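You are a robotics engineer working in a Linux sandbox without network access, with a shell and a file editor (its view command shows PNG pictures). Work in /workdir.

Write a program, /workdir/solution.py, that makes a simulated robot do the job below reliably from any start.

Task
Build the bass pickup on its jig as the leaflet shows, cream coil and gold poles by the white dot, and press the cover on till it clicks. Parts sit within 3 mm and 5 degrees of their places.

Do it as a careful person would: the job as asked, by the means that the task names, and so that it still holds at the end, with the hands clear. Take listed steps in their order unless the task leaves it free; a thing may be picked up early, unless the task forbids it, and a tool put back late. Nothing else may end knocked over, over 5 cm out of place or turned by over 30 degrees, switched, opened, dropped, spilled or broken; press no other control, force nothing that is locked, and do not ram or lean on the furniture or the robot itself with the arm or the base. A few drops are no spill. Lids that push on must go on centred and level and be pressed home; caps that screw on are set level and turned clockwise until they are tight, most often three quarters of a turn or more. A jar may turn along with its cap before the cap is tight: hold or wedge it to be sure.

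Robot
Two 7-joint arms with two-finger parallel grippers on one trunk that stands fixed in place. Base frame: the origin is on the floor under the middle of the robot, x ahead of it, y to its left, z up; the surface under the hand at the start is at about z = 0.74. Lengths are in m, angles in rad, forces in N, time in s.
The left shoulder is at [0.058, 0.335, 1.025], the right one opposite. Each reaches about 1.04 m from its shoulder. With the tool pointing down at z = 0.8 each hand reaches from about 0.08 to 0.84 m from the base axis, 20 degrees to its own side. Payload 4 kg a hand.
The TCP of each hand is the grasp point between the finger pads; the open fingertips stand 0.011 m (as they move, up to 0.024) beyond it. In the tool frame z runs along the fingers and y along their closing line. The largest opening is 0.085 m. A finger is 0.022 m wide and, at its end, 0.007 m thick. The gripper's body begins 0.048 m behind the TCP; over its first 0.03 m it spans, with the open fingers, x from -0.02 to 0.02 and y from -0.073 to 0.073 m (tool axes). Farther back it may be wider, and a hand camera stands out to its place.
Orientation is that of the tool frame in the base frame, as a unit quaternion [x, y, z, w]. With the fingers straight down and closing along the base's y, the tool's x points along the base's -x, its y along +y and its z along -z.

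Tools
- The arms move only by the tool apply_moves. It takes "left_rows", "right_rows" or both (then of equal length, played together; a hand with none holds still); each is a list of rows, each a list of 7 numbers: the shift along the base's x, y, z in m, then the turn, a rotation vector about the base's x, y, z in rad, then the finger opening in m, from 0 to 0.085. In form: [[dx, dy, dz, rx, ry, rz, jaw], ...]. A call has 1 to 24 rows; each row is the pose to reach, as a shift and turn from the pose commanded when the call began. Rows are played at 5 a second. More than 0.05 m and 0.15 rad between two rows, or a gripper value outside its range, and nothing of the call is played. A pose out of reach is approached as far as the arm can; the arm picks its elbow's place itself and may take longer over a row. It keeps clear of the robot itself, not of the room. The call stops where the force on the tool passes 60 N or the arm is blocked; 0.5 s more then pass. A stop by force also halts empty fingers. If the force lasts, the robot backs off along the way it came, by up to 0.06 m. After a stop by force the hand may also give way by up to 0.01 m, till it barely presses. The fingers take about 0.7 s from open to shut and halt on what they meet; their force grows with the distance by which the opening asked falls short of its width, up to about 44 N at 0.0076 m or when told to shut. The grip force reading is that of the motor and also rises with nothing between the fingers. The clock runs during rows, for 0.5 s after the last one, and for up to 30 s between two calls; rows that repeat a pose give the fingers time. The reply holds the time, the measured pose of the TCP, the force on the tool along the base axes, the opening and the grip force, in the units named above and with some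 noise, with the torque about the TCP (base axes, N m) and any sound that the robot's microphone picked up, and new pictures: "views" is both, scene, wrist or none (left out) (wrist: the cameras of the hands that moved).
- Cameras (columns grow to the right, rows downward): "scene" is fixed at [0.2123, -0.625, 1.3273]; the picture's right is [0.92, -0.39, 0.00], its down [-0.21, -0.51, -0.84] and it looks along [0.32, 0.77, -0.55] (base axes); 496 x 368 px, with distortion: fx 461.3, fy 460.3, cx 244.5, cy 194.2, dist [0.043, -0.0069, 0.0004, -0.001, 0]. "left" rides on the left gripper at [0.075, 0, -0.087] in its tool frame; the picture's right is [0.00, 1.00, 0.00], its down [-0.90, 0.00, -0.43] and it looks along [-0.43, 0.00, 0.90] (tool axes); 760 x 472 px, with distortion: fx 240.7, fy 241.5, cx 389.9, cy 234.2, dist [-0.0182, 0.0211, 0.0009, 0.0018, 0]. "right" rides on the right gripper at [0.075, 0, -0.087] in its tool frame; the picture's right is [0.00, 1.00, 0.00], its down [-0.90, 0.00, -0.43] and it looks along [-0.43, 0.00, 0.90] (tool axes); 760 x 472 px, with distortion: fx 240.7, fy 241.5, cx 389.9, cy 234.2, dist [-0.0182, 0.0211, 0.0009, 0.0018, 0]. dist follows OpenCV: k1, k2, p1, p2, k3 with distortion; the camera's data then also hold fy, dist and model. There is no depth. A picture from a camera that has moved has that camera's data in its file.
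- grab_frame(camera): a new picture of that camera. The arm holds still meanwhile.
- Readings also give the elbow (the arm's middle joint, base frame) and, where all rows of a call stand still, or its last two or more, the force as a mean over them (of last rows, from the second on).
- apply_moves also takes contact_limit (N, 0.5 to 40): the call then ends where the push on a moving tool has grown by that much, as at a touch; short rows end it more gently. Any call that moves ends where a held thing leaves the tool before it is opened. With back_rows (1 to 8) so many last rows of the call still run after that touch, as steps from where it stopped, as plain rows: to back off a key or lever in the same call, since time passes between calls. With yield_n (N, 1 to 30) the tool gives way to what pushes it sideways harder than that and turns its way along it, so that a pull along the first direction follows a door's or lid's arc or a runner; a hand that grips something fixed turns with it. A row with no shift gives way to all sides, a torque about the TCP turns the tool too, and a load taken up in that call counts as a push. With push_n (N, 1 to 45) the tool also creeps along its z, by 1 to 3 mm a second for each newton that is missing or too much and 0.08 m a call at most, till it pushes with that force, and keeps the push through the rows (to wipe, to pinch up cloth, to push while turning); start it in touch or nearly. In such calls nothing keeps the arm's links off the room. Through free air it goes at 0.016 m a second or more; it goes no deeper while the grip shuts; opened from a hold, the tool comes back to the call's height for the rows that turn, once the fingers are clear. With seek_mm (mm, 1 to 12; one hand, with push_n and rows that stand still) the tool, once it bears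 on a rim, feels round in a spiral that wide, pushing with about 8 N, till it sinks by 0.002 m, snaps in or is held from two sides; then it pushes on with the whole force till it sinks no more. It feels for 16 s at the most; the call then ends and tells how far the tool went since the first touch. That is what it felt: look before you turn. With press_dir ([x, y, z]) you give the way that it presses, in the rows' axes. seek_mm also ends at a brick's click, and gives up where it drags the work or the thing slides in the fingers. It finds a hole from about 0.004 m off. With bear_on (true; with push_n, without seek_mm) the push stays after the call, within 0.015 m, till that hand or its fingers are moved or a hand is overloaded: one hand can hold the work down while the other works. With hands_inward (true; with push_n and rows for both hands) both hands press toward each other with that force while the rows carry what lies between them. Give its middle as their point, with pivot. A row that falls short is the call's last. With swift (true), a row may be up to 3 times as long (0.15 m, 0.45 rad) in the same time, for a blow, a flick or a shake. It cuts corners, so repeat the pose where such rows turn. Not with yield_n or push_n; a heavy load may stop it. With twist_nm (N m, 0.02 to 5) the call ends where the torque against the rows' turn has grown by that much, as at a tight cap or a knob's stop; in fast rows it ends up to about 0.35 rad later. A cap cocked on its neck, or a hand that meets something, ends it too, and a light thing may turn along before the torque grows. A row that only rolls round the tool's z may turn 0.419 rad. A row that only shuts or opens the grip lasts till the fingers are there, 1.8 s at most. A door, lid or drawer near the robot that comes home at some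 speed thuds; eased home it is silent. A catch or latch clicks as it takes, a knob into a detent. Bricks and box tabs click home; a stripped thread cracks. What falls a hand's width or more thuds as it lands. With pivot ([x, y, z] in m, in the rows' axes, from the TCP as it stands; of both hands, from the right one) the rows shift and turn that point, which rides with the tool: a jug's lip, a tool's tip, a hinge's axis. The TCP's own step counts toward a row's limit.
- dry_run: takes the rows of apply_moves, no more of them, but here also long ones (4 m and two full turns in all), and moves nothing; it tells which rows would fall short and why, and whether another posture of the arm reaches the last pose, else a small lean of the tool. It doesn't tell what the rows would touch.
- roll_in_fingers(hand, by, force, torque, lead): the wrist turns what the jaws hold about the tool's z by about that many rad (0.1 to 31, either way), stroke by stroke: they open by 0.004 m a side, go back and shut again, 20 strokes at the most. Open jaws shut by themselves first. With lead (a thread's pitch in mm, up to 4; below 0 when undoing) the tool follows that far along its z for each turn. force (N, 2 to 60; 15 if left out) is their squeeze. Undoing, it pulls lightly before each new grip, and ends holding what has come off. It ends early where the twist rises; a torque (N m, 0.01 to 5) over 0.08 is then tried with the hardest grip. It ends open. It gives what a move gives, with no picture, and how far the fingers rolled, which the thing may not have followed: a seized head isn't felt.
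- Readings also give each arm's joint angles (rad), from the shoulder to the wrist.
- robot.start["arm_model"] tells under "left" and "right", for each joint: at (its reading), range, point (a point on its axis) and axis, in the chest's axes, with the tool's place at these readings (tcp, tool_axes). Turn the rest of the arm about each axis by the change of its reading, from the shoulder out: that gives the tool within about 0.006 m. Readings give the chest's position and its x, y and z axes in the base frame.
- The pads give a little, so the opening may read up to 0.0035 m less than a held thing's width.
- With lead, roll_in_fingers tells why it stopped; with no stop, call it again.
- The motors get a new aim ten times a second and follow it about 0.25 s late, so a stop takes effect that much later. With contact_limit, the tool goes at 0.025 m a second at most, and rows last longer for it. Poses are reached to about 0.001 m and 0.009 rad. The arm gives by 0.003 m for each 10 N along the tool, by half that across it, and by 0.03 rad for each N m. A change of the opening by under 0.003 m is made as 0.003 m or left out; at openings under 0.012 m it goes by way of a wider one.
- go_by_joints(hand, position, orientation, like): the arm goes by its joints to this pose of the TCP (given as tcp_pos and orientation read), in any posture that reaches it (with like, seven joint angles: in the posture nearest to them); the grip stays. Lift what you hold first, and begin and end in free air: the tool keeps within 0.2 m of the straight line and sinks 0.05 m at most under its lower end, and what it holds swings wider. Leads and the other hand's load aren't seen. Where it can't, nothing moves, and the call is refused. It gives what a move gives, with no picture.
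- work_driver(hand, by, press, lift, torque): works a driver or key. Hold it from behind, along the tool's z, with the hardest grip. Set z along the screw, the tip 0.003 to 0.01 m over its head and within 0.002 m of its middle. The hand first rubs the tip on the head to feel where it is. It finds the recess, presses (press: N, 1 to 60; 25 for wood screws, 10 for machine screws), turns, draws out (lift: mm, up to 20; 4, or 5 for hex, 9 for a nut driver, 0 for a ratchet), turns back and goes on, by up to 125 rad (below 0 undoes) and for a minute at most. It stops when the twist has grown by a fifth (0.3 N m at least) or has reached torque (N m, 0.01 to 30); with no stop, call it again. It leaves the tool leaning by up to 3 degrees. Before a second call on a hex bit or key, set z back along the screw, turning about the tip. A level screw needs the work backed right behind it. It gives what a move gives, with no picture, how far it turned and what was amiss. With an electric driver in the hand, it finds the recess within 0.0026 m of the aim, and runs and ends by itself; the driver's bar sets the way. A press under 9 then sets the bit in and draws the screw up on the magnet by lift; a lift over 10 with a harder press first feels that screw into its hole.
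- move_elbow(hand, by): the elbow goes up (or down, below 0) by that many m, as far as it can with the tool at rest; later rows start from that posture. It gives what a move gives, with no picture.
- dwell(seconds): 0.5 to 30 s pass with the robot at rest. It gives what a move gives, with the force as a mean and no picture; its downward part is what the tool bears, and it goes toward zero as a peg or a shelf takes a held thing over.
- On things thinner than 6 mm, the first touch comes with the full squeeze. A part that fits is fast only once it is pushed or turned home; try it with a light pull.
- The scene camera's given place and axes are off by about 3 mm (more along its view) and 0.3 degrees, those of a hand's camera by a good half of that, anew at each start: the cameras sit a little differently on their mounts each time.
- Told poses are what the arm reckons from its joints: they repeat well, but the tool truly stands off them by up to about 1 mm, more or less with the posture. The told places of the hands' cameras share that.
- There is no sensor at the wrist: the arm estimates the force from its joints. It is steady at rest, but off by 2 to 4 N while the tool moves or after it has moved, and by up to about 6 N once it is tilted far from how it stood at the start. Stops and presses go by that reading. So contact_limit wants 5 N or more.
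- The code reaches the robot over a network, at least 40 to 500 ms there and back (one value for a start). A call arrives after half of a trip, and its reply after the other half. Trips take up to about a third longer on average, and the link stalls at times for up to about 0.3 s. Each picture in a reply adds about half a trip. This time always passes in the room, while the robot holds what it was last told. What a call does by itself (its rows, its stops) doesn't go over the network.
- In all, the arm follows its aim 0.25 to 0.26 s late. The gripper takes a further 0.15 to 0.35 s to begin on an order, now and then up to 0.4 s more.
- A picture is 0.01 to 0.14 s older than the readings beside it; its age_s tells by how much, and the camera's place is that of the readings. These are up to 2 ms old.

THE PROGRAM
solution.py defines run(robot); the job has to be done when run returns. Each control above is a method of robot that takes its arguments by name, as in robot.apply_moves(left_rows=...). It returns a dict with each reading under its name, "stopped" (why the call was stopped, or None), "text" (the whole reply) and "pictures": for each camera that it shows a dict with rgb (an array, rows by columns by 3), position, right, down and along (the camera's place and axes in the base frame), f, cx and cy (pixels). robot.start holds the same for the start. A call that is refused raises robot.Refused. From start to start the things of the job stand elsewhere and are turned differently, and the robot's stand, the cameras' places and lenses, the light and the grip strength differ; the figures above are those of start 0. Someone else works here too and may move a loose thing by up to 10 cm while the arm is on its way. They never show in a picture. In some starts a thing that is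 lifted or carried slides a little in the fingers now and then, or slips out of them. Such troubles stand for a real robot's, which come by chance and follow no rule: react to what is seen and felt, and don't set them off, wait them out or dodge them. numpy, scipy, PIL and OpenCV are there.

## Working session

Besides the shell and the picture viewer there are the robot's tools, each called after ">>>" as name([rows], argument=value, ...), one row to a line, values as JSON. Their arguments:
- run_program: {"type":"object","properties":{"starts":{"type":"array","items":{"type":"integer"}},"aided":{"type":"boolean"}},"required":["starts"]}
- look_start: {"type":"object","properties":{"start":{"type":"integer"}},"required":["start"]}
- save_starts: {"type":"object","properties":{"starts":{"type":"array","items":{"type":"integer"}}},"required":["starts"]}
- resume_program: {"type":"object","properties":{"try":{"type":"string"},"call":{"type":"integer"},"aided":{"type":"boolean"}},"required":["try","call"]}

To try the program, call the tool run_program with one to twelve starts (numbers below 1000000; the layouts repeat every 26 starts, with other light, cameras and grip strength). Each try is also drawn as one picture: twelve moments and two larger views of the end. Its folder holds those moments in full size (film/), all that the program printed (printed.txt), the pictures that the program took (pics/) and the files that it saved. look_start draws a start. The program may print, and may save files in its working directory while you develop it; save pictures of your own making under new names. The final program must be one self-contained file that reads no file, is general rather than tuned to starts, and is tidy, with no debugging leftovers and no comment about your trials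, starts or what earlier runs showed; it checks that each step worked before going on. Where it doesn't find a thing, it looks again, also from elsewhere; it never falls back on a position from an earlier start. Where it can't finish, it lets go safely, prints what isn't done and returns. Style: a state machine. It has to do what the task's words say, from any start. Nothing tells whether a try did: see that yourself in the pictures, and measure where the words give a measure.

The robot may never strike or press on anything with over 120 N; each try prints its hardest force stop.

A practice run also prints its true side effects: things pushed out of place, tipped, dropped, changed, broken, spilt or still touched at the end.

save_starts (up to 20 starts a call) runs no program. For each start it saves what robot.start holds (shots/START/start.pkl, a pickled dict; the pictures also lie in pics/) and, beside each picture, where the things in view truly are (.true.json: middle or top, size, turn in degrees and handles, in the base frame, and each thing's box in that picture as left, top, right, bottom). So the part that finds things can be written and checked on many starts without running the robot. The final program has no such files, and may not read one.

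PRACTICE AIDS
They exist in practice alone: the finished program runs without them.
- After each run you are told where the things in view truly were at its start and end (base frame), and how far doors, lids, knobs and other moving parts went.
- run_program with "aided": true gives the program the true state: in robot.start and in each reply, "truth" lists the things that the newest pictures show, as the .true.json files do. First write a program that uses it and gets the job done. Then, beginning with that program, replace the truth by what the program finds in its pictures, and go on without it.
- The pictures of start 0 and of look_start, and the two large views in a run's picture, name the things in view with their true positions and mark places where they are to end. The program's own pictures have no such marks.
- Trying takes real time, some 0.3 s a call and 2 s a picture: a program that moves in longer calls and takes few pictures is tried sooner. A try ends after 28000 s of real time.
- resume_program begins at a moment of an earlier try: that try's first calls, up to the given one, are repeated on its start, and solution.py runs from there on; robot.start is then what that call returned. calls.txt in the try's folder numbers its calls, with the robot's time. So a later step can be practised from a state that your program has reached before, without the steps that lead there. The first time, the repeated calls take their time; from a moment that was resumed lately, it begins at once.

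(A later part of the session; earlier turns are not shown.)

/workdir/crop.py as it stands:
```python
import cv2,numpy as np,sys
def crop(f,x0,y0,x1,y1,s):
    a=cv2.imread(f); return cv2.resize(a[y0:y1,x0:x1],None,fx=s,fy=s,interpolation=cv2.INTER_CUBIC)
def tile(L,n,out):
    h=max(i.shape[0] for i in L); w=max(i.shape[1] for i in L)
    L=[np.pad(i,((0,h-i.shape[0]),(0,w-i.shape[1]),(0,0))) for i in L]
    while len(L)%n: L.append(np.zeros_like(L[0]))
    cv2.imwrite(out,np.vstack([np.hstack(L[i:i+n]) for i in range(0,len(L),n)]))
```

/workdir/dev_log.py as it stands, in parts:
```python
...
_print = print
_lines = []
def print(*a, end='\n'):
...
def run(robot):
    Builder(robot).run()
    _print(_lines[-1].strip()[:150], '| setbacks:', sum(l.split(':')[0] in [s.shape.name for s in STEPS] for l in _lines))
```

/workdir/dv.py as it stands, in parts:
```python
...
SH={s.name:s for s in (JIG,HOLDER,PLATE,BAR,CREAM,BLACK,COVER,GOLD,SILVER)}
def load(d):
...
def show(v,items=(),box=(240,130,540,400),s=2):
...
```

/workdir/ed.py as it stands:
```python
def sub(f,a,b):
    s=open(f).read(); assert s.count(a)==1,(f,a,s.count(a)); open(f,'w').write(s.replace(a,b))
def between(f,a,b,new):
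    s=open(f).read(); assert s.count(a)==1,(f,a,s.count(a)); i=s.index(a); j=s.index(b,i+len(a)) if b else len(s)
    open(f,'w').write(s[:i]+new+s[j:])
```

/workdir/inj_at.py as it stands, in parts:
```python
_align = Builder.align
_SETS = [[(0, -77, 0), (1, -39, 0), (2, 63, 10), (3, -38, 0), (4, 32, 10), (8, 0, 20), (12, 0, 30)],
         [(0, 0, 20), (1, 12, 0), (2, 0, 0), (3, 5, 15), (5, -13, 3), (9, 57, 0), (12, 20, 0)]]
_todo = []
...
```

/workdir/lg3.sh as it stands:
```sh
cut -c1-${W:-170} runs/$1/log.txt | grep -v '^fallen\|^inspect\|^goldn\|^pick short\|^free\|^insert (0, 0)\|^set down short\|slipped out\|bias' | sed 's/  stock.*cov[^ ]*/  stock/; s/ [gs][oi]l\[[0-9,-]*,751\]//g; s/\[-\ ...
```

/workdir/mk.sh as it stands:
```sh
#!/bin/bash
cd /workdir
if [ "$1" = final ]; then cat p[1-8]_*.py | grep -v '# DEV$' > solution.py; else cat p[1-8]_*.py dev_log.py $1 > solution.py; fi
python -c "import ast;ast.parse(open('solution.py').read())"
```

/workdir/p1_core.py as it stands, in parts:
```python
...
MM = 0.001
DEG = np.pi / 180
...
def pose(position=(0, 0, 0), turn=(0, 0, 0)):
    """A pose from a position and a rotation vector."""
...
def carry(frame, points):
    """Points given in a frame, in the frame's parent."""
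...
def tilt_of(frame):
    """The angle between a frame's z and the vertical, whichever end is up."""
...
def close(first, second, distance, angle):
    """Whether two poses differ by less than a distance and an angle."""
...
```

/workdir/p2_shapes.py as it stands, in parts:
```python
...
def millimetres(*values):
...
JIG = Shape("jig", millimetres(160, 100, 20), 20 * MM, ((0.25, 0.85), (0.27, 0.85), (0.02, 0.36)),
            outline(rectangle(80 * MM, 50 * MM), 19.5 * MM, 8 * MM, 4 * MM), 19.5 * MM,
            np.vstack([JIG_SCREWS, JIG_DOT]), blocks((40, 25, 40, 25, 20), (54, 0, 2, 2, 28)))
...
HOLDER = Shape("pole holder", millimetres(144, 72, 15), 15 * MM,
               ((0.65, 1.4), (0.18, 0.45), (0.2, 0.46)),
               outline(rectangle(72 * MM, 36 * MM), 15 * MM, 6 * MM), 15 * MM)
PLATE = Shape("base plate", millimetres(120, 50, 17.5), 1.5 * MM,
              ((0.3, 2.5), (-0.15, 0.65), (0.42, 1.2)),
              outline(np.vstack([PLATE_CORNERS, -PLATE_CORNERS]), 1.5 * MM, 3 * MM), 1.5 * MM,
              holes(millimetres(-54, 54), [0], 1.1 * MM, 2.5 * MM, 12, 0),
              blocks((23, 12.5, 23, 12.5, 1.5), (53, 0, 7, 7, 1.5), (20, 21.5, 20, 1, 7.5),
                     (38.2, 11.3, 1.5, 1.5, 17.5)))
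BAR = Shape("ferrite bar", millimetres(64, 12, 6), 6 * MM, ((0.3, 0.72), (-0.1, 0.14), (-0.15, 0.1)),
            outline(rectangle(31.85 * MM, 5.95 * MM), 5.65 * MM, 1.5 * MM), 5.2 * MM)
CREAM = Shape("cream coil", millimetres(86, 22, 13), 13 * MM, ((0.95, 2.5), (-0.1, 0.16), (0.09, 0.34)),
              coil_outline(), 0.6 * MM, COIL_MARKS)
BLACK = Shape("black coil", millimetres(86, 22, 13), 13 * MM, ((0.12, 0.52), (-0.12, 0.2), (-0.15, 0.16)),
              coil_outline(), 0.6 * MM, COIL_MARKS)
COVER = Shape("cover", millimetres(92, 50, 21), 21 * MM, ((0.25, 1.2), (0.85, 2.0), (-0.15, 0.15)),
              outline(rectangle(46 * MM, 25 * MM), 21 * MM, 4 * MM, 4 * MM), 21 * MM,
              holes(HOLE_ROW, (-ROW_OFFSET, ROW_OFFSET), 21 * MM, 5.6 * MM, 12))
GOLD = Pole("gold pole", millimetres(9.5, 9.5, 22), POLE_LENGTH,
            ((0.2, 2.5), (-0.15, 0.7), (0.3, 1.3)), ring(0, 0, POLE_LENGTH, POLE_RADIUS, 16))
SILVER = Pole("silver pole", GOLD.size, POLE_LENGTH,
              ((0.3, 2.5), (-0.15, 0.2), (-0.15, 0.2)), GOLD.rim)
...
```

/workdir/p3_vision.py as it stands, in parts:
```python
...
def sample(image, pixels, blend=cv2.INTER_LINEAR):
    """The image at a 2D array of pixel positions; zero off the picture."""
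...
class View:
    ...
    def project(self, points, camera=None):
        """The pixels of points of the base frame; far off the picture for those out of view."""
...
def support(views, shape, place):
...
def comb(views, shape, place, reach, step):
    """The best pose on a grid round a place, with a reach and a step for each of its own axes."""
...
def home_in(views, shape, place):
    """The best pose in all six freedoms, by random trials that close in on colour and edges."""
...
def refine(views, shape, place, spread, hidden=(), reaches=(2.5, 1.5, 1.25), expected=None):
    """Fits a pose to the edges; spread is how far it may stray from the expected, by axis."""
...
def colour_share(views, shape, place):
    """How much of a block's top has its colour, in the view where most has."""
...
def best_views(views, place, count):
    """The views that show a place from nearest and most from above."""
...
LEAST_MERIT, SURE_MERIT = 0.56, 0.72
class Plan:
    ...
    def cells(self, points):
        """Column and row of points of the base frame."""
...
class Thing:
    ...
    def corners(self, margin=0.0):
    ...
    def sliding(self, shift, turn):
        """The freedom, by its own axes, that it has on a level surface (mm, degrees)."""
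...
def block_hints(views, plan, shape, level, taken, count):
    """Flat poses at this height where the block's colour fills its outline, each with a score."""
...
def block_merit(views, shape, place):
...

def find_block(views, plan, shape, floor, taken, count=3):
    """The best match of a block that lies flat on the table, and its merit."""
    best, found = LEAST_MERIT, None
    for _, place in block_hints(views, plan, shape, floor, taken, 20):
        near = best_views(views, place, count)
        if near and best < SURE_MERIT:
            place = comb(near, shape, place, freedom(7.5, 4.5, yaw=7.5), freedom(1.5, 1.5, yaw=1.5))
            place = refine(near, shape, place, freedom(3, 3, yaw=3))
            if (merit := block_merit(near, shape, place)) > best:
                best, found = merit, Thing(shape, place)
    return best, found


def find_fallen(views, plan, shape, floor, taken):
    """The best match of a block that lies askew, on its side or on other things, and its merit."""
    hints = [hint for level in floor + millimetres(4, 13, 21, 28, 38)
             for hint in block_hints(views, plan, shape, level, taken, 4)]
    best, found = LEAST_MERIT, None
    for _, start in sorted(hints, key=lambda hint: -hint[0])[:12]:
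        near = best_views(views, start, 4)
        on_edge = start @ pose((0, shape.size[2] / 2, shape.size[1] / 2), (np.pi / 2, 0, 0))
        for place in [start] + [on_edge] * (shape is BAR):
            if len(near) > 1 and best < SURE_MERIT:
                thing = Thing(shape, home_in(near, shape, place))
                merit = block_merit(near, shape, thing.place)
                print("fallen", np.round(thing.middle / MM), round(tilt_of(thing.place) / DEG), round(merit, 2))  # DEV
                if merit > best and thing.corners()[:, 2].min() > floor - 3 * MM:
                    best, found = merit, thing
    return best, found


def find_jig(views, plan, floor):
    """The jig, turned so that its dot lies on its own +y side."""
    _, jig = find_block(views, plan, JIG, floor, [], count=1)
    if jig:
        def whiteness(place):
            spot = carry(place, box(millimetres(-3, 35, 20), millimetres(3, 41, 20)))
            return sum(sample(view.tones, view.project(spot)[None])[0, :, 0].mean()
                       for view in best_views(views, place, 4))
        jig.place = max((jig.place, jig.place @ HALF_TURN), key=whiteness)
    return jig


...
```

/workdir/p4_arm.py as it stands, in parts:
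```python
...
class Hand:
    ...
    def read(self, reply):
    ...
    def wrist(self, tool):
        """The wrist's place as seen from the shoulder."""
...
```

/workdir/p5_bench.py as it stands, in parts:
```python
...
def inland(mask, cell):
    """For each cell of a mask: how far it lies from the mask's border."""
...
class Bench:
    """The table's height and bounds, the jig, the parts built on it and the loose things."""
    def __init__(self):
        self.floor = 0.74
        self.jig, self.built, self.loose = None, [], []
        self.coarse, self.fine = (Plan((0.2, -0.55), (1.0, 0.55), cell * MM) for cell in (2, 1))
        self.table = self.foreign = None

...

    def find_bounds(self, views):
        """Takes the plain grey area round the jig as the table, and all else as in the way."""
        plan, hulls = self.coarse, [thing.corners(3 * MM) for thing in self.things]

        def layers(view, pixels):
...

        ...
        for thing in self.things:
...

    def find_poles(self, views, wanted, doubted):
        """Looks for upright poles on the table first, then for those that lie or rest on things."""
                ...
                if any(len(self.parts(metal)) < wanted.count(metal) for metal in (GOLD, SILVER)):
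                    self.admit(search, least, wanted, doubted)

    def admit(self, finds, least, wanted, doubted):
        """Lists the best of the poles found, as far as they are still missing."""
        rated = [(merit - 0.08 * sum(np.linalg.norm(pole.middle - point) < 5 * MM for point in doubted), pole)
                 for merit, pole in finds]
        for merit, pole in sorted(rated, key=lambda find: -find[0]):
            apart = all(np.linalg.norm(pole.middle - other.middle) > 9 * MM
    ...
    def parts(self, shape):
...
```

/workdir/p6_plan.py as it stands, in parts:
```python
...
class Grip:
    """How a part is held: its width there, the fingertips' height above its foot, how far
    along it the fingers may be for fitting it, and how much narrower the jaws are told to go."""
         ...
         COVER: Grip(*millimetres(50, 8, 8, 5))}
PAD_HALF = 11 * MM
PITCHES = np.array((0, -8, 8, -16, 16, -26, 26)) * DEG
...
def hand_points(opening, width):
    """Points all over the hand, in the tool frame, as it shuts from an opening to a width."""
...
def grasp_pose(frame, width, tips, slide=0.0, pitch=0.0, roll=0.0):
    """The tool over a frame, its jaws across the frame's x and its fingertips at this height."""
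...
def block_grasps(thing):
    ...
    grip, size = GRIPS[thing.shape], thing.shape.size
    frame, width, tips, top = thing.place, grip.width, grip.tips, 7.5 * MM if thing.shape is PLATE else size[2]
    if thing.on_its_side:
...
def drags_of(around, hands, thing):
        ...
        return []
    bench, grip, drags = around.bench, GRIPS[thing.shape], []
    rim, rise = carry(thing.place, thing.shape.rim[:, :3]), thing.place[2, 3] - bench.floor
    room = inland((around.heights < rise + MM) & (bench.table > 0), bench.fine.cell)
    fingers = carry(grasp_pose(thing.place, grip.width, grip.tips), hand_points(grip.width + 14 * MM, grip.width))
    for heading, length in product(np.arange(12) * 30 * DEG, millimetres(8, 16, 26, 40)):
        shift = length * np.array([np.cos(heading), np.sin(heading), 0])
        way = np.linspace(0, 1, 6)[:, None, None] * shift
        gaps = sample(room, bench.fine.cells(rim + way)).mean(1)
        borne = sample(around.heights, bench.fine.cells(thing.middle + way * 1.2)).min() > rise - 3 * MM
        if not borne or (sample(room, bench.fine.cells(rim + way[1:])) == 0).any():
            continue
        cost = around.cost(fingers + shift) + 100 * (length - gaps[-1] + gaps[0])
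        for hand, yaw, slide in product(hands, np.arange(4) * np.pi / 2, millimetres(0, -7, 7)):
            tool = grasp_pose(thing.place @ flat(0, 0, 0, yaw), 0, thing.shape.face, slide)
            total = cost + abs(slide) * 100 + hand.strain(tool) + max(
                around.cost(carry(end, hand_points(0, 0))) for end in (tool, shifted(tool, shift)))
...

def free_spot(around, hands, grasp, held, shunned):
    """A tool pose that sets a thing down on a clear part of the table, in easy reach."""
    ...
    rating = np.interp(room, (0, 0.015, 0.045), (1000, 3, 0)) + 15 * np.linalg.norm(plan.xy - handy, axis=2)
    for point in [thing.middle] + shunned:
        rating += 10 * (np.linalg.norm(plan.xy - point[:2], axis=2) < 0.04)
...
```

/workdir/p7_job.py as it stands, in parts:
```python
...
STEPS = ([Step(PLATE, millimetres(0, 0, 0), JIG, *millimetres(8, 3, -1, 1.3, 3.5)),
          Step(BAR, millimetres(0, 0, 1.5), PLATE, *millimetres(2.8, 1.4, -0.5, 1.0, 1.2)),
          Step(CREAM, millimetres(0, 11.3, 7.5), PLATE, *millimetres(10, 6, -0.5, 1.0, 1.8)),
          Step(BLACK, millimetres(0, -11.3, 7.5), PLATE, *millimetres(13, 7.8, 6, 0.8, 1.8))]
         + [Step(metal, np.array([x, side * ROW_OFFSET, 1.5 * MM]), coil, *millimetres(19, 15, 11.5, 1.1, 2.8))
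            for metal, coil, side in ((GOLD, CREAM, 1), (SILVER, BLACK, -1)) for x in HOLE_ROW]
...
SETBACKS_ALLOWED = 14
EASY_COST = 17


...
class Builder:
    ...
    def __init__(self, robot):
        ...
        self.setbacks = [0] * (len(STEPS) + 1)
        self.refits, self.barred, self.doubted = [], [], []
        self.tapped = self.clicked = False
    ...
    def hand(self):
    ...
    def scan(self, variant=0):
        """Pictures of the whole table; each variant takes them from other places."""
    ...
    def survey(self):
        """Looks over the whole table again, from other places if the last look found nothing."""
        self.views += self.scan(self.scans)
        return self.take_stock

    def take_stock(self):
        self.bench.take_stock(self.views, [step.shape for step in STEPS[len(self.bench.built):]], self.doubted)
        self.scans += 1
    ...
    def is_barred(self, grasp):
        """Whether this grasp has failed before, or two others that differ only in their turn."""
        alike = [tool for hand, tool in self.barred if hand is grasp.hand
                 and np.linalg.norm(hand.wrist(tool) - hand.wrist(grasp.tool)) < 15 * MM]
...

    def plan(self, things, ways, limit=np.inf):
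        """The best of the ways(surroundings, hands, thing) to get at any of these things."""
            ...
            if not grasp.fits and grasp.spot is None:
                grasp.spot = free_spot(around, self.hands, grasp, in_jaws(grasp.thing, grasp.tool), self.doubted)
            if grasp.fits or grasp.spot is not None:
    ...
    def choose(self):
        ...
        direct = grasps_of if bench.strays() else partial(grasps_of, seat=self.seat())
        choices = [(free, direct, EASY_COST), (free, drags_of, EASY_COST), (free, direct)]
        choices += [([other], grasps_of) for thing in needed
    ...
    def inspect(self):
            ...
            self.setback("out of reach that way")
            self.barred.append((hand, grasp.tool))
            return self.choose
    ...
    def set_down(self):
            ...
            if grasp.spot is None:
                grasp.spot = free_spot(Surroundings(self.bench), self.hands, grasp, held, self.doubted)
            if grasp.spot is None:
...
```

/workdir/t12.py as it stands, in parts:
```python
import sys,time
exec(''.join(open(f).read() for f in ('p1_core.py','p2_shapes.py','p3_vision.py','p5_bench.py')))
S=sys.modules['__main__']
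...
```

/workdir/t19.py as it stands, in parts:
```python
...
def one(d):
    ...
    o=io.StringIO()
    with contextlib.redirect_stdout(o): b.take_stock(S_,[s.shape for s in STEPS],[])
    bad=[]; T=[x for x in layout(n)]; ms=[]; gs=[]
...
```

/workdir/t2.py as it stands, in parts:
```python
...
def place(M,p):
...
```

```bash
cd /workdir && cat > e2.py <<'E'
from ed import *
f='p7_job.py'
sub(f,'        self.views += self.scan(self.scans)\n','        self.views = self.views[-16:] + self.scan(self.scans)\n')
f='p3_vision.py'
sub(f,'''             for hint in block_hints(views, plan, shape, level, taken, 4)]''','''             for hint in block_hints(views, plan, shape, level, taken, 4)
             if np.linalg.norm((hint[1] - taken[0].place)[:2, 3]) < 0.45]''')
f='p6_plan.py'
between(f,'    bench, grip, drags = around.bench, GRIPS[thing.shape], []','        for hand, yaw, slide in product(hands, np.arange(4)','''    bench, grip, drags = around.bench, GRIPS[thing.shape], []
    rim, rise = carry(thing.place, thing.shape.rim[:, :3]), thing.place[2, 3] - bench.floor
    room = inland((around.heights < rise + 3 * MM) & (bench.table > 0), bench.fine.cell)
    next_grips = [(extra, carry(grasp_pose(thing.place, grip.width, tips), hand_points(grip.width + margin, grip.width)))
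                  for extra, tips, margin in ((0, grip.tips, 14 * MM), (5, grip.top - 2.5 * MM, 7 * MM))]
    for heading, length in product(np.arange(12) * 30 * DEG, millimetres(8, 12, 18, 28, 40)):
        shift = length * np.array([np.cos(heading), np.sin(heading), 0])
        way = np.linspace(0, 1, 6)[:, None, None] * shift
        gaps = sample(room, bench.fine.cells(rim + way))
        bearing = sample(around.heights, bench.fine.cells(thing.middle + way * (1 + 2 * MM / length)))
        if bearing.min() < rise - 4 * MM or (gaps[1:] == 0).sum(1).max() > (gaps[0] == 0).sum():
            continue
        cost = (min(extra + around.cost(points + shift) for extra, points in next_grips)
                + 100 * (length - gaps[-1].mean() + gaps[0].mean()))
''')
between(f,'    """How a part is held:','PAD_HALF =','''    """How a part is held: its width there, the heights above its foot of the fingertips and of
    the gripped sides, how far along it the fingers may be for fitting it, and how much narrower
    the jaws are told to go."""
    width: float
    tips: float
    top: float
    slide: float
    squeeze: float


GRIPS = {PLATE: Grip(*millimetres(45, 2.8, 7.5, 8, 7)), BAR: Grip(*millimetres(12, 1.3, 6, 3, 5)),
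         CREAM: Grip(*millimetres(22, 4, 13, 12, 5)), BLACK: Grip(*millimetres(22, 7, 13, 12, 5)),
         GOLD: Grip(*millimetres(9.5, 9, 22, 0, 7)), SILVER: Grip(*millimetres(9.5, 9, 22, 0, 7)),
         COVER: Grip(*millimetres(50, 8, 21, 8, 5))}
''')
sub(f,'grip.tips, 7.5 * MM if thing.shape is PLATE else size[2]','grip.tips, grip.top')
sub('dev_log.py',"    _print(_lines[-1].strip()[:150],","    import resource\n    _print(_lines[-1].strip()[:90], '| MB', resource.getrusage(0).ru_maxrss // 1024,")
E
python e2.py; python t24.py 019_start16 135; python t24.py 019_start16 145;  python t24.py 019_start19 110;  python t24.py 019_start19 122;python t24.py 018_start2 212; python t24.py 018_start2 113
```

```text
inspect 0.5
black coil [549.  35. 767.] left w 0 0 tool [548.  36. 797.] 83 [ 2. -1.] False 9.2 [540.  36. 797.]
inspect 0.5
black coil [549.  35. 767.] left w 0 0 tool [548.  36. 797.] 83 [ 2. -1.] False 9.2 [540.  36. 797.]
inspect 0.6
ferrite bar [601. -15. 764.] right w 0 0 tool [595. -15. 792.] -179 [-3. -1.] False 14.9 [583. -15. 792.]
inspect 0.6
ferrite bar [601. -15. 764.] right w 0 0 tool [595. -15. 792.] -179 [-3. -1.] False 14.9 [583. -15. 792.]
inspect 0.5
cover [670. -43. 750.] right w 0 0 tool [670. -43. 785.] -92 [0. 0.] False 0.6 [688. -43. 785.]
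inspect 0.6
black coil [619.  92. 746.] left w 0 0 tool [618.  85. 777.] 81 [-0. -0.] False 10.9 [610.  85. 777.]
```

```bash
cd /workdir && cat > e2.py <<'E'
from ed import *
f='p7_job.py'
between(f,'        alike = [tool for hand, tool in self.barred','    def plan(self','''        wrist = grasp.hand.wrist
        alike = [other.tool for other in self.barred if other.hand is grasp.hand and other.width == grasp.width
                 and np.linalg.norm(wrist(other.tool) - wrist(grasp.tool)) < 15 * MM]
        return len(alike) > 1 or any(close(tool, grasp.tool, 15 * MM, 0.5) for tool in alike)

''')
s=open(f).read(); s=s.replace('self.barred.append((hand, grasp.tool))','self.barred.append(grasp)'); open(f,'w').write(s)
sub(f,'(free, direct, EASY_COST), (free, drags_of, EASY_COST), (free, direct)','(free, direct, EASY_GRASP), (free, drags_of, EASY_DRAG), (free, direct)')
sub(f,'EASY_COST = 17\n','EASY_GRASP, EASY_DRAG = 17, 6        # costs\n')
sub('inj_at.py','[(0, -77, 0), (1, -39, 0), (2, 63, 10), (3, -38, 0)','[(3, -38, 0)')
sub('inj_at.py','[(0, 0, 20), (1, 12, 0)','[(1, 12, 0)')
E
python e2.py; ./mk.sh inj_at.py
```

```text
(no output)
```

>>> run_program(starts=[16,20], aided=true)

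```text
start 16: the program ran to its end; ended at 783 s after 360 calls; force stops 0; side effects: none; picture: runs/020_start16/film.png
truly, at the start (base frame, m): brass base plate middle [0.394, 0.066, 0.749], turned 55.0 degrees; ferrite bar middle [0.501, 0.009, 0.743], turned -60.0 degrees; cream coil middle [0.548, 0.319, 0.746], turned -42.0 degrees; black coil middle [0.699, 0.139, 0.746], turned -129.0 degrees; gold pole piece middle [0.502, 0.206, 0.751], turned 25.0 degrees; gold pole piece middle [0.673, -0.211, 0.751], turned -172.0 degrees; gold pole piece middle [0.482, 0.134, 0.751], turned -128.0 degrees; gold pole piece middle [0.824, -0.155, 0.751], turned -147.0 degrees; silver pole piece middle [0.582, 0.167, 0.751], turned -159.0 degrees; silver pole piece middle [0.444, -0.155, 0.751], turned -160.0 degrees; silver pole piece middle [0.53, 0.172, 0.751], turned 163.0 degrees; silver pole piece middle [0.712, 0.07, 0.751], turned -170.0 degrees; pickup cover middle [0.699, -0.084, 0.751], turned -86.0 degrees; pole holder middle [0.573, -0.13, 0.747], turned 0.0 degrees; switch tip middle [0.521, -0.5, 0.806], turned -90.0 degrees; pickup leaflet middle [0.85, 0.098, 0.873], turned -91.0 degrees
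truly, at the end (base frame, m): brass base plate middle [0.588, 0.035, 0.769], turned 90.0 degrees; cream coil middle [0.577, 0.034, 0.774], turned -90.0 degrees; black coil middle [0.599, 0.034, 0.774], turned -90.0 degrees; gold pole piece middle [0.577, 0.044, 0.773], turned 171.0 degrees; gold pole piece middle [0.577, 0.025, 0.773], turned -175.0 degrees; gold pole piece middle [0.577, 0.006, 0.773], turned -147.0 degrees; gold pole piece middle [0.577, 0.063, 0.773], turned -54.0 degrees; silver pole piece middle [0.599, 0.044, 0.773], turned -163.0 degrees; silver pole piece middle [0.599, 0.005, 0.773], turned -166.0 degrees; silver pole piece middle [0.599, 0.024, 0.773], turned 142.0 degrees; silver pole piece middle [0.599, 0.063, 0.773], turned 161.0 degrees; pickup cover middle [0.588, 0.035, 0.773], turned -90.0 degrees; switch tip middle [0.521, -0.5, 0.806], turned -90.0 degrees; knurled nut middle [0.521, -0.5, 0.791], turned -90.0 degrees; new panel middle [0.529, -0.555, 0.784], turned -82.0 degrees; black knob middle [0.537, -0.608, 0.805], turned -90.0 degrees
The pickup is built and its cover has clicked home. | MB 504 | setbacks: 10

start 20: the program ran to its end; ended at 638 s after 230 calls; force stops 0; side effects: none; picture: runs/020_start20/film.png
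truly, at the start (base frame, m): brass base plate middle [0.546, 0.236, 0.749], turned -69.0 degrees; ferrite bar middle [0.489, 0.055, 0.743], turned 94.0 degrees; cream coil middle [0.63, 0.139, 0.746], turned -100.0 degrees; black coil middle [0.72, 0.236, 0.746], turned 15.0 degrees; gold pole piece middle [0.685, 0.006, 0.751], turned -145.0 degrees; gold pole piece middle [0.451, 0.005, 0.751], turned 72.0 degrees; gold pole piece middle [0.627, -0.125, 0.751], turned -139.0 degrees; gold pole piece middle [0.491, -0.058, 0.751], turned -33.0 degrees; silver pole piece middle [0.423, -0.044, 0.751], turned 13.0 degrees; silver pole piece middle [0.724, 0.156, 0.751], turned 96.0 degrees; silver pole piece middle [0.576, -0.253, 0.751], turned 116.0 degrees; silver pole piece middle [0.706, -0.032, 0.751], turned 76.0 degrees; pickup cover middle [0.701, -0.189, 0.751], turned 105.0 degrees; pole holder middle [0.573, -0.18, 0.747], turned 0.0 degrees; switch tip middle [0.521, -0.549, 0.806], turned -90.0 degrees; knurled nut middle [0.521, -0.549, 0.791], turned -90.0 degrees
truly, at the end (base frame, m): brass base plate middle [0.588, -0.015, 0.769], turned -90.0 degrees; ferrite bar middle [0.393, 0.006, 0.746], turned -161.0 degrees; cream coil middle [0.63, 0.139, 0.746], turned -100.0 degrees; black coil middle [0.72, 0.236, 0.746], turned 15.0 degrees; gold pole piece middle [0.685, 0.006, 0.751], turned -145.0 degrees; gold pole piece middle [0.488, 0.019, 0.751], turned 87.0 degrees; gold pole piece middle [0.627, -0.125, 0.751], turned -139.0 degrees; gold pole piece middle [0.491, -0.058, 0.751], turned -33.0 degrees; silver pole piece middle [0.423, -0.044, 0.751], turned 13.0 degrees; silver pole piece middle [0.724, 0.156, 0.751], turned 96.0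 degrees; silver pole piece middle [0.576, -0.253, 0.751], turned 116.0 degrees; silver pole piece middle [0.706, -0.032, 0.751], turned 76.0 degrees; pickup cover middle [0.701, -0.189, 0.751], turned 105.0 degrees; knurled nut middle [0.521, -0.549, 0.791], turned -90.0 degrees; black knob middle [0.528, -0.599, 0.805], turned -90.0 degrees; knurled nut middle [0.528, -0.599, 0.791], turned -90.0 degrees
Stopped (the fingers did not get it). Not done: ferrite bar, cream coil, black coil, gold  | MB 689 | setbacks: 15
```

```bash
cd /workdir && bash lg3.sh 020_start16 | grep -v 'fits True cost [0-9]\.\|^bright.*0\.[789]' | head -60; echo; grep -v '^fallen' runs/020_start20/log.txt | sed 's/  stock.*cov[^ ]*/  stock/; s/ [gs][oi]l\[[0-9,-]*,751\]//g' | cut -c1-150 | sed -n 8,60p
```

```text
  stock bas[395,67,749] cre[548,319,747] bla[699,139,747] fer[501,9,743] sil[712,70
seated [-0.3 -0.   0.9] [-0.6  0.4  0.1] 0.89
ferrite bar: has shifted in the fingers
seated [-0.4 -0.5  0. ] [ 0.5 -0.1  0.1] 0.93
seated [-0.2 -0.4  0.1] [-0.1  0.3  0.1] 0.98
inject drop at (3, -38, 0)
seated [ 0. -1. 19.] [-1.7 -1.4  1.1] 0.0
black coil: is not on its seat
  stock bla[552,37,767]/3 sil[53
== [3] v53 t=202.7 black coil [552.  37. 767.] left twist 213 lean [3. 0.] open 0 fits False cost 10.2 [532.  36. 797.]
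black coil: has to be slid into the open
   ! drag left False []
== [3] v54 t=234.1 black coil [544.  36. 767.] left twist 123 lean [3. 0.] open 0 fits False cost 9.6 [539.  43. 797.]
black coil: has to be slid into the open
   ! drag left False []
== [3] v55 t=246.2 black coil [541.  40. 767.] left twist 125 lean [9. 0.] open 29 fits False cost 18.8 [448.  17. 771.]
seated [-0.1 -0.4  0. ] [ 0.2  0.2 -0. ] 0.97
seated [ 0.2 -0.1  0.1] [-0.2 -0.1 -0.1] 0.86
inject drop at (4, 32, 10)
bright 0.18 seated [-0.  -0.  -1.8] [0. 0. 0.] 0.0
gold pole: is not on its seat
  stock gol[62
== [4] v81 t=328.5 gold pole [625.  27. 763.] left twist 208 lean  open 36 fits False cost 25.0 [446.   9. 768.]
seated [0.1 0.3 0.5] [ 1.   0.4 -0.2] 0.86
== [6] v92 t=434.4 gold pole [448.  18. 745.] right twist 78 lean [34. -9.] open 24 fits False cost 9.2 [414.  24. 764.]
== [7] v97 t=483.2 gold pole [ 824. -156.  751.] right twist 178 lean [15.  4.] open 24 fits False cost 11.6 [448.  10. 772.]
inject drop at (8, 0, 20)
cover: not where it was
  stock
inject drop at (12, 0, 30)
seated [ 0.9 -0.6 13.7] [ 0.4 13.1 -0.6] 0.63
cover: is not on its seat
  stock
== [12] v150 t=706.8 cover [589.  57. 781.] left twist 112 lean [ -0. -14.] open 64 fits False cost 11.5 [441.  -5. 769.]
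seated [ 0.1 -0.4  1.8] [-0.6 -0.1 -0.1] 0.86
press 15 0.8068999999999983 []
   ! press left True ['heard: snap']
press 25 0.8048999999999983 ['snap']
   ! press left False []
   ! press left False ['stopped in row 1 (left hand): the held thing left the tool; the commanded pose is now the measured one']
seated [-0.1  0.1  0.6] [ 0.2 -0.   0.1] 0.85
The pickup is built and its cover has clicked home.

insert (0, 0) -0.1 [ 0.1 -0.1]
seated [-0.2 -0.3  0.4] [-1.1 -0.   0.2] 0.87
== [1] v24 t=94.5 ferrite bar [489.  55. 743.] left twist 127 lean [-0.  0.] open 26 fits True cost 0.4 
inspect [-0. -0.  0.] 0.76
pick short 0.1 width 0.012
inject drop at (1, 12, 0)
ferrite bar: slipped out of the fingers
seated [-0.2 -0.  20.4] [-0.1  0.3 -0. ] 0.0
ferrite bar: is not on its seat
  stock cre[631,139,747] bla[721,236,747] fer[634,-455,743]
ferrite bar: cannot be got at
  stock cre[631,139,747] bla[721,236,747] fer[628,-14,762]/6
== [1] v55 t=153.3 ferrite bar [628. -14. 762.] right twist 205 lean [-2.  1.] open 78 fits False cost 12.8 [366.  31. 761.]
inspect [-0.8 -0.2 -0.1] 0.88
pick short 0.2 width 0.064
set down short -0.9
seated [-0.4 -0.3  0.8] [-0.5 -0.4  0.2] 0.9
== [1] v58 t=200.6 ferrite bar [371.  22. 743.] left twist 75 lean [0. 0.] open 26 fits True cost 0.5 
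inspect [0.  0.2 0. ] 0.76
pick short 0.1 width 0.012
   ! align left False ['stopped in row 5 (left hand): the held thing left the tool; the commanded pose is now the measured one']
ferrite bar: slipped out of the fingers
  stock cre[631,139,747] bla[721,236,747] fer[388,21,743]
== [1] v74 t=233.8 ferrite bar [388.  21. 743.] left twist 67 lean [-0. -0.] open 26 fits True cost 0.5 
inspect [ 0.6 -2.1  0. ] 0.72
pick short 0.4 width 0.0067
ferrite bar: the fingers did not get it
  stock cre[631,140,747] bla[721,236,747] fer[634,-457,743]
ferrite bar: cannot be got at
  stock cre[631,140,747] bla[721,236,747] fer[390,16,743]
== [1] v102 t=301.0 ferrite bar [390.  16. 743.] right twist 206 lean [ 0. -0.] open 26 fits True cost 0.6 
inspect [ 1.8  0.4 -0. ] 0.71
pick short 0.1 width 0.006
ferrite bar: the fingers did not get it
  stock cre[631,139,747] bla[721,236,747] fer[390,14,743]
== [1] v118 t=354.8 ferrite bar [390.  14. 743.] right twist 26 lean [ 0. -0.] open 26 fits True cost 1.3 
inspect [ 0.4 -0.5  0. ] 0.65
pick short 0.7 width 0.0073
ferrite bar: the fingers did not get it
  stock cre[631,139,747] bla[721,236,747] fer[394,11,743]
== [1] v134 t=397.5 ferrite bar [394.  11. 743.] left twist 244 lean [0. 0.] open 26 fits True cost 1.4 
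ferrite bar: out of reach that way
== [1] v134 t=409.6 ferrite bar [394.  11. 743.] left twist 69 lean [8. 3.] open 26 fits False cost 10.0 [386.  56. 767.]
inspect [1.8 0.6 0. ] 0.69
pick short 0.2 width 0.0067
ferrite bar: the fingers did not get it
  stock cre[631,139,747] bla[720,236,747] fer[619,-429,771]/31
ferrite bar: cannot be got at
  stock cre[631,139,747] bla[721,236,747] fer[613,-419,785]/23
ferrite bar: cannot be got at
  stock cre[631,139,747] bla[721,236,747] fer[392,8,743]
== [1] v174 t=498.7 ferrite bar [392.   8. 743.] right twist 210 lean [8. 3.] open 26 fits False cost 10.1 [389.  56. 767.]
inspect [ 0.2  0.1 -0. ] 0.73
```

```bash
cd /workdir && cat > e2.py <<'E'
from ed import *
f='p3_vision.py'
between(f,'def find_block(views','def find_jig(','''def rests_of(shape, place):
    """The block flat at this place and, if it can stand so, on its long edge there."""
    on_edge = place @ pose((0, shape.size[2] / 2, shape.size[1] / 2), (np.pi / 2, 0, 0))
    return [Thing(shape, place)] + [Thing(shape, on_edge)] * (shape is BAR)


def find_block(views, plan, shape, floor, taken, doubt, count=3):
    """The best match of a block that rests on the table, and its merit less the doubt(thing)."""
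    best, found = LEAST_MERIT, None
    for _, start in block_hints(views, plan, shape, floor, taken, 20):
        near = best_views(views, start, count)
        for thing in rests_of(shape, start) if near and best < SURE_MERIT else []:
            place = comb(near, shape, thing.place, thing.sliding(7.5, 7.5), thing.sliding(1.5, 1.5))
            thing.place = refine(near, shape, place, thing.sliding(3, 3))
            merit = block_merit(near, shape, thing.place) - doubt(thing)
            print("block", shape.name, np.round(thing.middle / MM), round(merit, 2)) if merit > 0.5 and shape is BAR else 0  # DEV
            if merit > best:
                best, found = merit, thing
    return best, found


def find_fallen(views, plan, shape, floor, taken, doubt):
    """The same for a block that lies askew or on other things."""
    hints = [hint for level in floor + millimetres(4, 13, 21, 28, 38)
             for hint in block_hints(views, plan, shape, level, taken, 6)]
    hints.sort(key=lambda hint: 2 * doubt(Thing(shape, hint[1])) - hint[0])
    best, found = LEAST_MERIT, None
    for _, start in hints[:12]:
        near = best_views(views, start, 4)
        for thing in rests_of(shape, start) if len(near) > 1 and best < SURE_MERIT else []:
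            thing.place = home_in(near, shape, thing.place)
            merit = block_merit(near, shape, thing.place) - doubt(thing)
            print("fallen", np.round(thing.middle / MM), round(tilt_of(thing.place) / DEG), round(merit, 2))  # DEV
            if merit > best and thing.corners()[:, 2].min() > floor - 3 * MM:
                best, found = merit, thing
    return best, found


''')
sub(f,'find_block(views, plan, JIG, floor, [], count=1)','find_block(views, plan, JIG, floor, [], lambda thing: 0, count=1)')
f='p5_bench.py'
between(f,'        self.table = self.foreign = None','    def find_bounds(self','''        self.table = self.foreign = np.zeros(self.fine.xy.shape[:2], np.float32)
        self.doubted = []

    @property
    def things(self):
        return [self.jig] + self.built + self.loose

    def doubt(self, thing):
        """What speaks against a find: that it is off the table, or where the hands found nothing."""
        off_table = sample(self.foreign, self.fine.cells(thing.middle)[None, None])[0, 0] > 10 * MM
        return 0.15 * off_table + 0.06 * sum(np.linalg.norm(thing.middle - point) < 5 * MM for point in self.doubted)

    def take_stock(self, views, wanted):
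        """Finds the table's bounds, the pole holder and the wanted parts."""
        self.loose, unsure = [], []
        for shape in (HOLDER, COVER, PLATE, CREAM, BLACK, BAR):
            if shape is HOLDER or shape in wanted:
                merit, thing = find_block(views, self.coarse, shape, self.floor, self.things, self.doubt)
                if merit < SURE_MERIT and shape is not HOLDER:
                    unsure.append((shape, merit, thing))
                elif thing:
                    self.loose.append(thing)
        for shape, flat_merit, flat_thing in unsure:
            merit, thing = find_fallen(views, self.coarse, shape, self.floor, self.things, self.doubt)
            thing = thing if merit > flat_merit + 0.08 * bool(flat_thing) else flat_thing
            self.loose += [thing] if thing else []
        self.find_bounds(views)
        self.find_poles(views, wanted)

''')
s=open(f).read()
s=s.replace('def find_poles(self, views, wanted, doubted)','def find_poles(self, views, wanted)').replace('self.admit(search, least, wanted, doubted)','self.admit(search, least, wanted)').replace('def admit(self, finds, least, wanted, doubted)','def admit(self, finds, least, wanted)')
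open(f,'w').write(s)
between(f,'        rated = [(merit - 0.08','        for merit, pole in sorted(rated','''        rated = [(merit - self.doubt(pole), pole) for merit, pole in finds]
''')
f='p7_job.py'
s=open(f).read()
s=s.replace('self.refits, self.barred, self.doubted = [], [], []','self.refits, self.barred = [], []')
s=s.replace('STEPS[len(self.bench.built):]], self.doubted)','STEPS[len(self.bench.built):]])')
s=s.replace('grasp.tool), self.doubted)','grasp.tool))').replace('grasp, held, self.doubted)','grasp, held)')
s=s.replace('self.doubted','self.bench.doubted')
open(f,'w').write(s)
sub('p6_plan.py','def free_spot(around, hands, grasp, held, shunned):','def free_spot(around, hands, grasp, held):')
sub('p6_plan.py','[thing.middle] + shunned','[thing.middle] + bench.doubted')
sub('t19.py','for s in STEPS],[])','for s in STEPS])')
E
python e2.py; cat > t25.py <<'E'
from dv import *
# stock at each survey of a run, against the truth
d=sys.argv[1]; V=load(d); last={w.hand.name:w.hand for w in V}
for v in V: v.hand=last[v.hand.name]
ends=[i for i in range(len(V)) if V[i].tag=='survey' and (i+1==len(V) or V[i+1].tag!='survey')] if len(sys.argv)<3 else eval('['+sys.argv[2]+']')
b=Bench()
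for e in ends:
    m=V[e].meta; s=e-11
    while V[s-1].tag in('recover','check') and e-s<15: s-=1
    b.floor=m['floor']; b.jig=Thing(JIG,m['jig'][1]); b.built=[Thing(SH[a],p) for a,p in m['built']]
    if not b.foreign.any(): b.loose=[Thing(SH[a],p) for a,p in m['loose']]; b.find_bounds(V[:12])
    t=time.time(); b.take_stock(V[s:e+1],[x.shape for x in STEPS[len(b.built):]])
    T={}
    for v in V[s:e+1]:
        for x in v.meta['truth'] or []: T[(x['name'],tuple(np.round(x.get('middle',(0,0,0)),2)))]=x
    bad=[]
    for th in b.loose:
        key={'base plate':'plate'}.get(th.shape.name,th.shape.name)
        err=min([np.linalg.norm(x['middle']-th.middle) for x in T.values() if key in x['name'] and 'middle' in x] or [9])
        if err>2*MM or tilt_of(th.place)>.02: bad.append(f'{th.shape.name}{np.round(th.middle*1e3)}/{tilt_of(th.place)/DEG:.0f} e{err*1e3:.1f}')
    print(e,len(b.loose),14-len(b.built)-len(b.loose),bad,round(time.time()-t))
E
python t25.py 020_start20 42,73,89,133,161
```

```text
block ferrite bar [ 513. -500.  746.] 0.6
block ferrite bar [639. -16. 746.] 0.73
42 13 0 ['pole holder[ 574. -180.  748.]/0 e9000.0', 'cover[ 701. -190.  751.]/0 e9000.0', 'cream coil[631. 139. 747.]/0 e9000.0', 'black coil[721. 236. 747.]/0 e9000.0', 'ferrite bar[639. -16. 746.]/90 e9000.0', 'gold pole[451.   5. 751.]/0 e9000.0', 'gold pole[492. -59. 751.]/0 e9000.0', 'gold pole[686.   6. 751.]/0 e9000.0', 'gold pole[ 627. -125.  751.]/0 e9000.0', 'silver pole[423. -44. 751.]/0 e9000.0', 'silver pole[ 576. -253.  751.]/0 e9000.0', 'silver pole[725. 156. 751.]/0 e9000.0', 'silver pole[706. -33. 751.]/0 e9000.0'] 9
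block ferrite bar [388.  21. 743.] 0.66
block ferrite bar [391.  16. 746.] 0.69
block ferrite bar [ 512. -499.  746.] 0.65
block ferrite bar [531.   5. 743.] 0.5
block ferrite bar [725. 225. 746.] 0.57
block ferrite bar [599. -98. 746.] 0.6
block ferrite bar [ 649. -180.  746.] 0.51
fallen [387.  21. 742.] 9 0.67
fallen [387.  21. 741.] 65 0.72
fallen [ 609. -307.  767.] 35 0.48
fallen [ 617. -312.  763.] 79 0.52
fallen [ 573. -127.  763.] 21 0.5
fallen [ 569. -127.  778.] 46 0.49
fallen [ 621. -313.  743.] 38 0.51
fallen [ 620. -313.  758.] 76 0.55
73 13 0 ['pole holder[ 574. -180.  748.]/0 e9000.0', 'cover[ 701. -189.  751.]/0 e9000.0', 'cream coil[631. 139. 747.]/0 e9000.0', 'black coil[721. 236. 747.]/0 e9000.0', 'ferrite bar[391.  16. 746.]/90 e9000.0', 'gold pole[451.   5. 751.]/0 e9000.0', 'gold pole[492. -58. 751.]/0 e9000.0', 'gold pole[685.   6. 751.]/0 e9000.0', 'gold pole[ 627. -125.  751.]/0 e9000.0', 'silver pole[706. -32. 751.]/0 e9000.0', 'silver pole[ 576. -253.  751.]/0 e9000.0', 'silver pole[725. 156. 751.]/0 e9000.0', 'silver pole[423. -44. 751.]/0 e9000.0'] 15
block ferrite bar [390.  16. 743.] 0.66
block ferrite bar [389.  19. 746.] 0.64
block ferrite bar [ 513. -500.  746.] 0.62
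block ferrite bar [724. 224. 746.] 0.59
block ferrite bar [600. -98. 746.] 0.6
block ferrite bar [ 634. -457.  743.] 0.65
block ferrite bar [ 641. -454.  746.] 0.61
fallen [389.  18. 742.] 17 0.67
fallen [389.  17. 740.] 77 0.68
fallen [ 572. -128.  763.] 20 0.49
fallen [ 568. -127.  778.] 46 0.51
fallen [ 602. -304.  776.] 44 0.15
fallen [ 615. -311.  769.] 80 0.46
fallen [389.  17. 745.] 61 0.78
fallen [389.  18. 752.] 74 0.69
89 13 0 ['pole holder[ 574. -180.  748.]/0 e9000.0', 'cover[ 701. -189.  751.]/0 e9000.0', 'cream coil[631. 140. 747.]/0 e9000.0', 'black coil[721. 236. 747.]/0 e9000.0', 'ferrite bar[389.  17. 745.]/61 e9000.0', 'gold pole[451.   5. 751.]/0 e9000.0', 'gold pole[492. -58. 751.]/0 e9000.0', 'gold pole[686.   6. 751.]/0 e9000.0', 'gold pole[ 627. -125.  751.]/0 e9000.0', 'silver pole[ 576. -254.  751.]/0 e9000.0', 'silver pole[706. -32. 751.]/0 e9000.0', 'silver pole[725. 156. 751.]/0 e9000.0', 'silver pole[423. -44. 751.]/0 e9000.0'] 15
block ferrite bar [394.  11. 743.] 0.72
block ferrite bar [390.  13. 746.] 0.86
133 13 0 ['pole holder[ 573. -180.  748.]/0 e9000.0', 'cover[ 701. -189.  751.]/0 e9000.0', 'cream coil[631. 139. 747.]/0 e9000.0', 'black coil[721. 236. 747.]/0 e9000.0', 'ferrite bar[390.  13. 746.]/90 e9000.0', 'gold pole[492. -58. 751.]/0 e9000.0', 'gold pole[451.   5. 751.]/0 e9000.0', 'gold pole[ 627. -125.  751.]/0 e9000.0', 'gold pole[685.   6. 751.]/0 e9000.0', 'silver pole[ 576. -253.  751.]/0 e9000.0', 'silver pole[706. -32. 751.]/0 e9000.0', 'silver pole[724. 156. 751.]/0 e9000.0', 'silver pole[423. -44. 751.]/0 e9000.0'] 8
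block ferrite bar [393.   9. 743.] 0.76
block ferrite bar [392.  11. 746.] 0.82
161 13 0 ['pole holder[ 574. -180.  748.]/0 e9000.0', 'cover[ 701. -190.  751.]/0 e9000.0', 'cream coil[630. 139. 747.]/0 e9000.0', 'black coil[721. 236. 747.]/0 e9000.0', 'ferrite bar[392.  11. 746.]/90 e9000.0', 'gold pole[491. -59. 751.]/0 e9000.0', 'gold pole[451.   5. 751.]/0 e9000.0', 'gold pole[ 627. -125.  751.]/0 e9000.0', 'gold pole[686.   6. 751.]/0 e9000.0', 'silver pole[ 576. -253.  751.]/0 e9000.0', 'silver pole[724. 156. 751.]/0 e9000.0', 'silver pole[706. -32. 751.]/0 e9000.0', 'silver pole[424. -44. 751.]/0 e9000.0'] 7
```

```bash
cd /workdir && cat > t26.py <<'E'
from dv import *
d=sys.argv[1]; V=load(d); last={w.hand.name:w.hand for w in V}
for v in V: v.hand=last[v.hand.name]
ims=[]
for e,xy in eval(sys.argv[2]):
    W=V[e-14:e+1]; plan=Bench().coarse
    hs=block_hints(W,plan,BAR,.74,[],20); sc,start=min(hs,key=lambda h:np.linalg.norm(h[1][:2,3]-np.array(xy)*MM))
    near=best_views(W,start,3); it=[]
    for thing in rests_of(BAR,start):
        place = comb(near, BAR, thing.place, thing.sliding(7.5, 7.5), thing.sliding(1.5, 1.5))
        thing.place = refine(near, BAR, place, thing.sliding(3, 3)); it.append((BAR,thing.place))
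        print(e,round(sc,2),np.round(thing.middle*1e3),[round(float(support([v],BAR,thing.place)),2) for v in near],[round(float(colour_share([v],BAR,thing.place)),2) for v in near])
    for v in near:
        u=np.maximum(v.project(start[:3,3]).astype(int)-(55,40),0); ims.append(show(v,it,(u[0],u[1],u[0]+110,u[1]+80),4.5))
tile(ims,3,'/workdir/v/a.png')
E
python t26.py 020_start20 '[(73,(389,18)),(89,(389,18)),(42,(639,-16))]'; python - <<'E'
import pickle
m=pickle.load(open('/workdir/runs/020_start20/views.pkl','rb'))
print(m[74]['truth'][:2] if m[74]['truth'] else None)
for i in(42,74,102):
  print([(x) for x in m[i]['truth'] or [] if 'bar' in str(x)])
E
```

```text
73 0.63 [388.  21. 743.] [0.59, 0.62, 0.78] [1.0, 1.0, 0.81]
73 0.63 [391.  16. 746.] [0.51, 0.71, 0.82] [0.67, 0.88, 0.5]
89 0.66 [390.  16. 743.] [0.63, 0.69, 0.64] [0.99, 0.83, 1.0]
89 0.66 [388.  19. 746.] [0.46, 0.58, 0.9] [1.0, 1.0, 0.62]
42 0.49 [606. -95. 743.] [0.22, 0.44, 0.44] [0.52, 0.52, 0.38]
42 0.49 [602. -99. 746.] [0.34, 0.84, 0.42] [0.91, 1.0, 0.52]
[{'name': 'brass base plate', 'centre': [0.588, -0.015, 0.769], 'size': [0.12, 0.05, 0.018], 'yaw': -90.0, 'tilt': 0, 'foot_top_z': [0.76, 0.777]}, {'name': 'ferrite bar', 'centre': [0.388, 0.021, 0.746], 'size': [0.064, 0.012, 0.006], 'yaw': -159.0, 'tilt': 90, 'foot_top_z': [0.74, 0.752]}]
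[{'name': 'ferrite bar', 'centre': [0.628, -0.014, 0.763], 'size': [0.064, 0.012, 0.006], 'yaw': 93.0, 'tilt': 0, 'foot_top_z': [0.76, 0.766]}]
[{'name': 'ferrite bar', 'centre': [0.388, 0.021, 0.746], 'size': [0.064, 0.012, 0.006], 'yaw': -159.0, 'tilt': 90, 'foot_top_z': [0.74, 0.752]}]
[{'name': 'ferrite bar', 'centre': [0.389, 0.018, 0.746], 'size': [0.064, 0.012, 0.006], 'yaw': -159.0, 'tilt': 90, 'foot_top_z': [0.74, 0.752]}]
```

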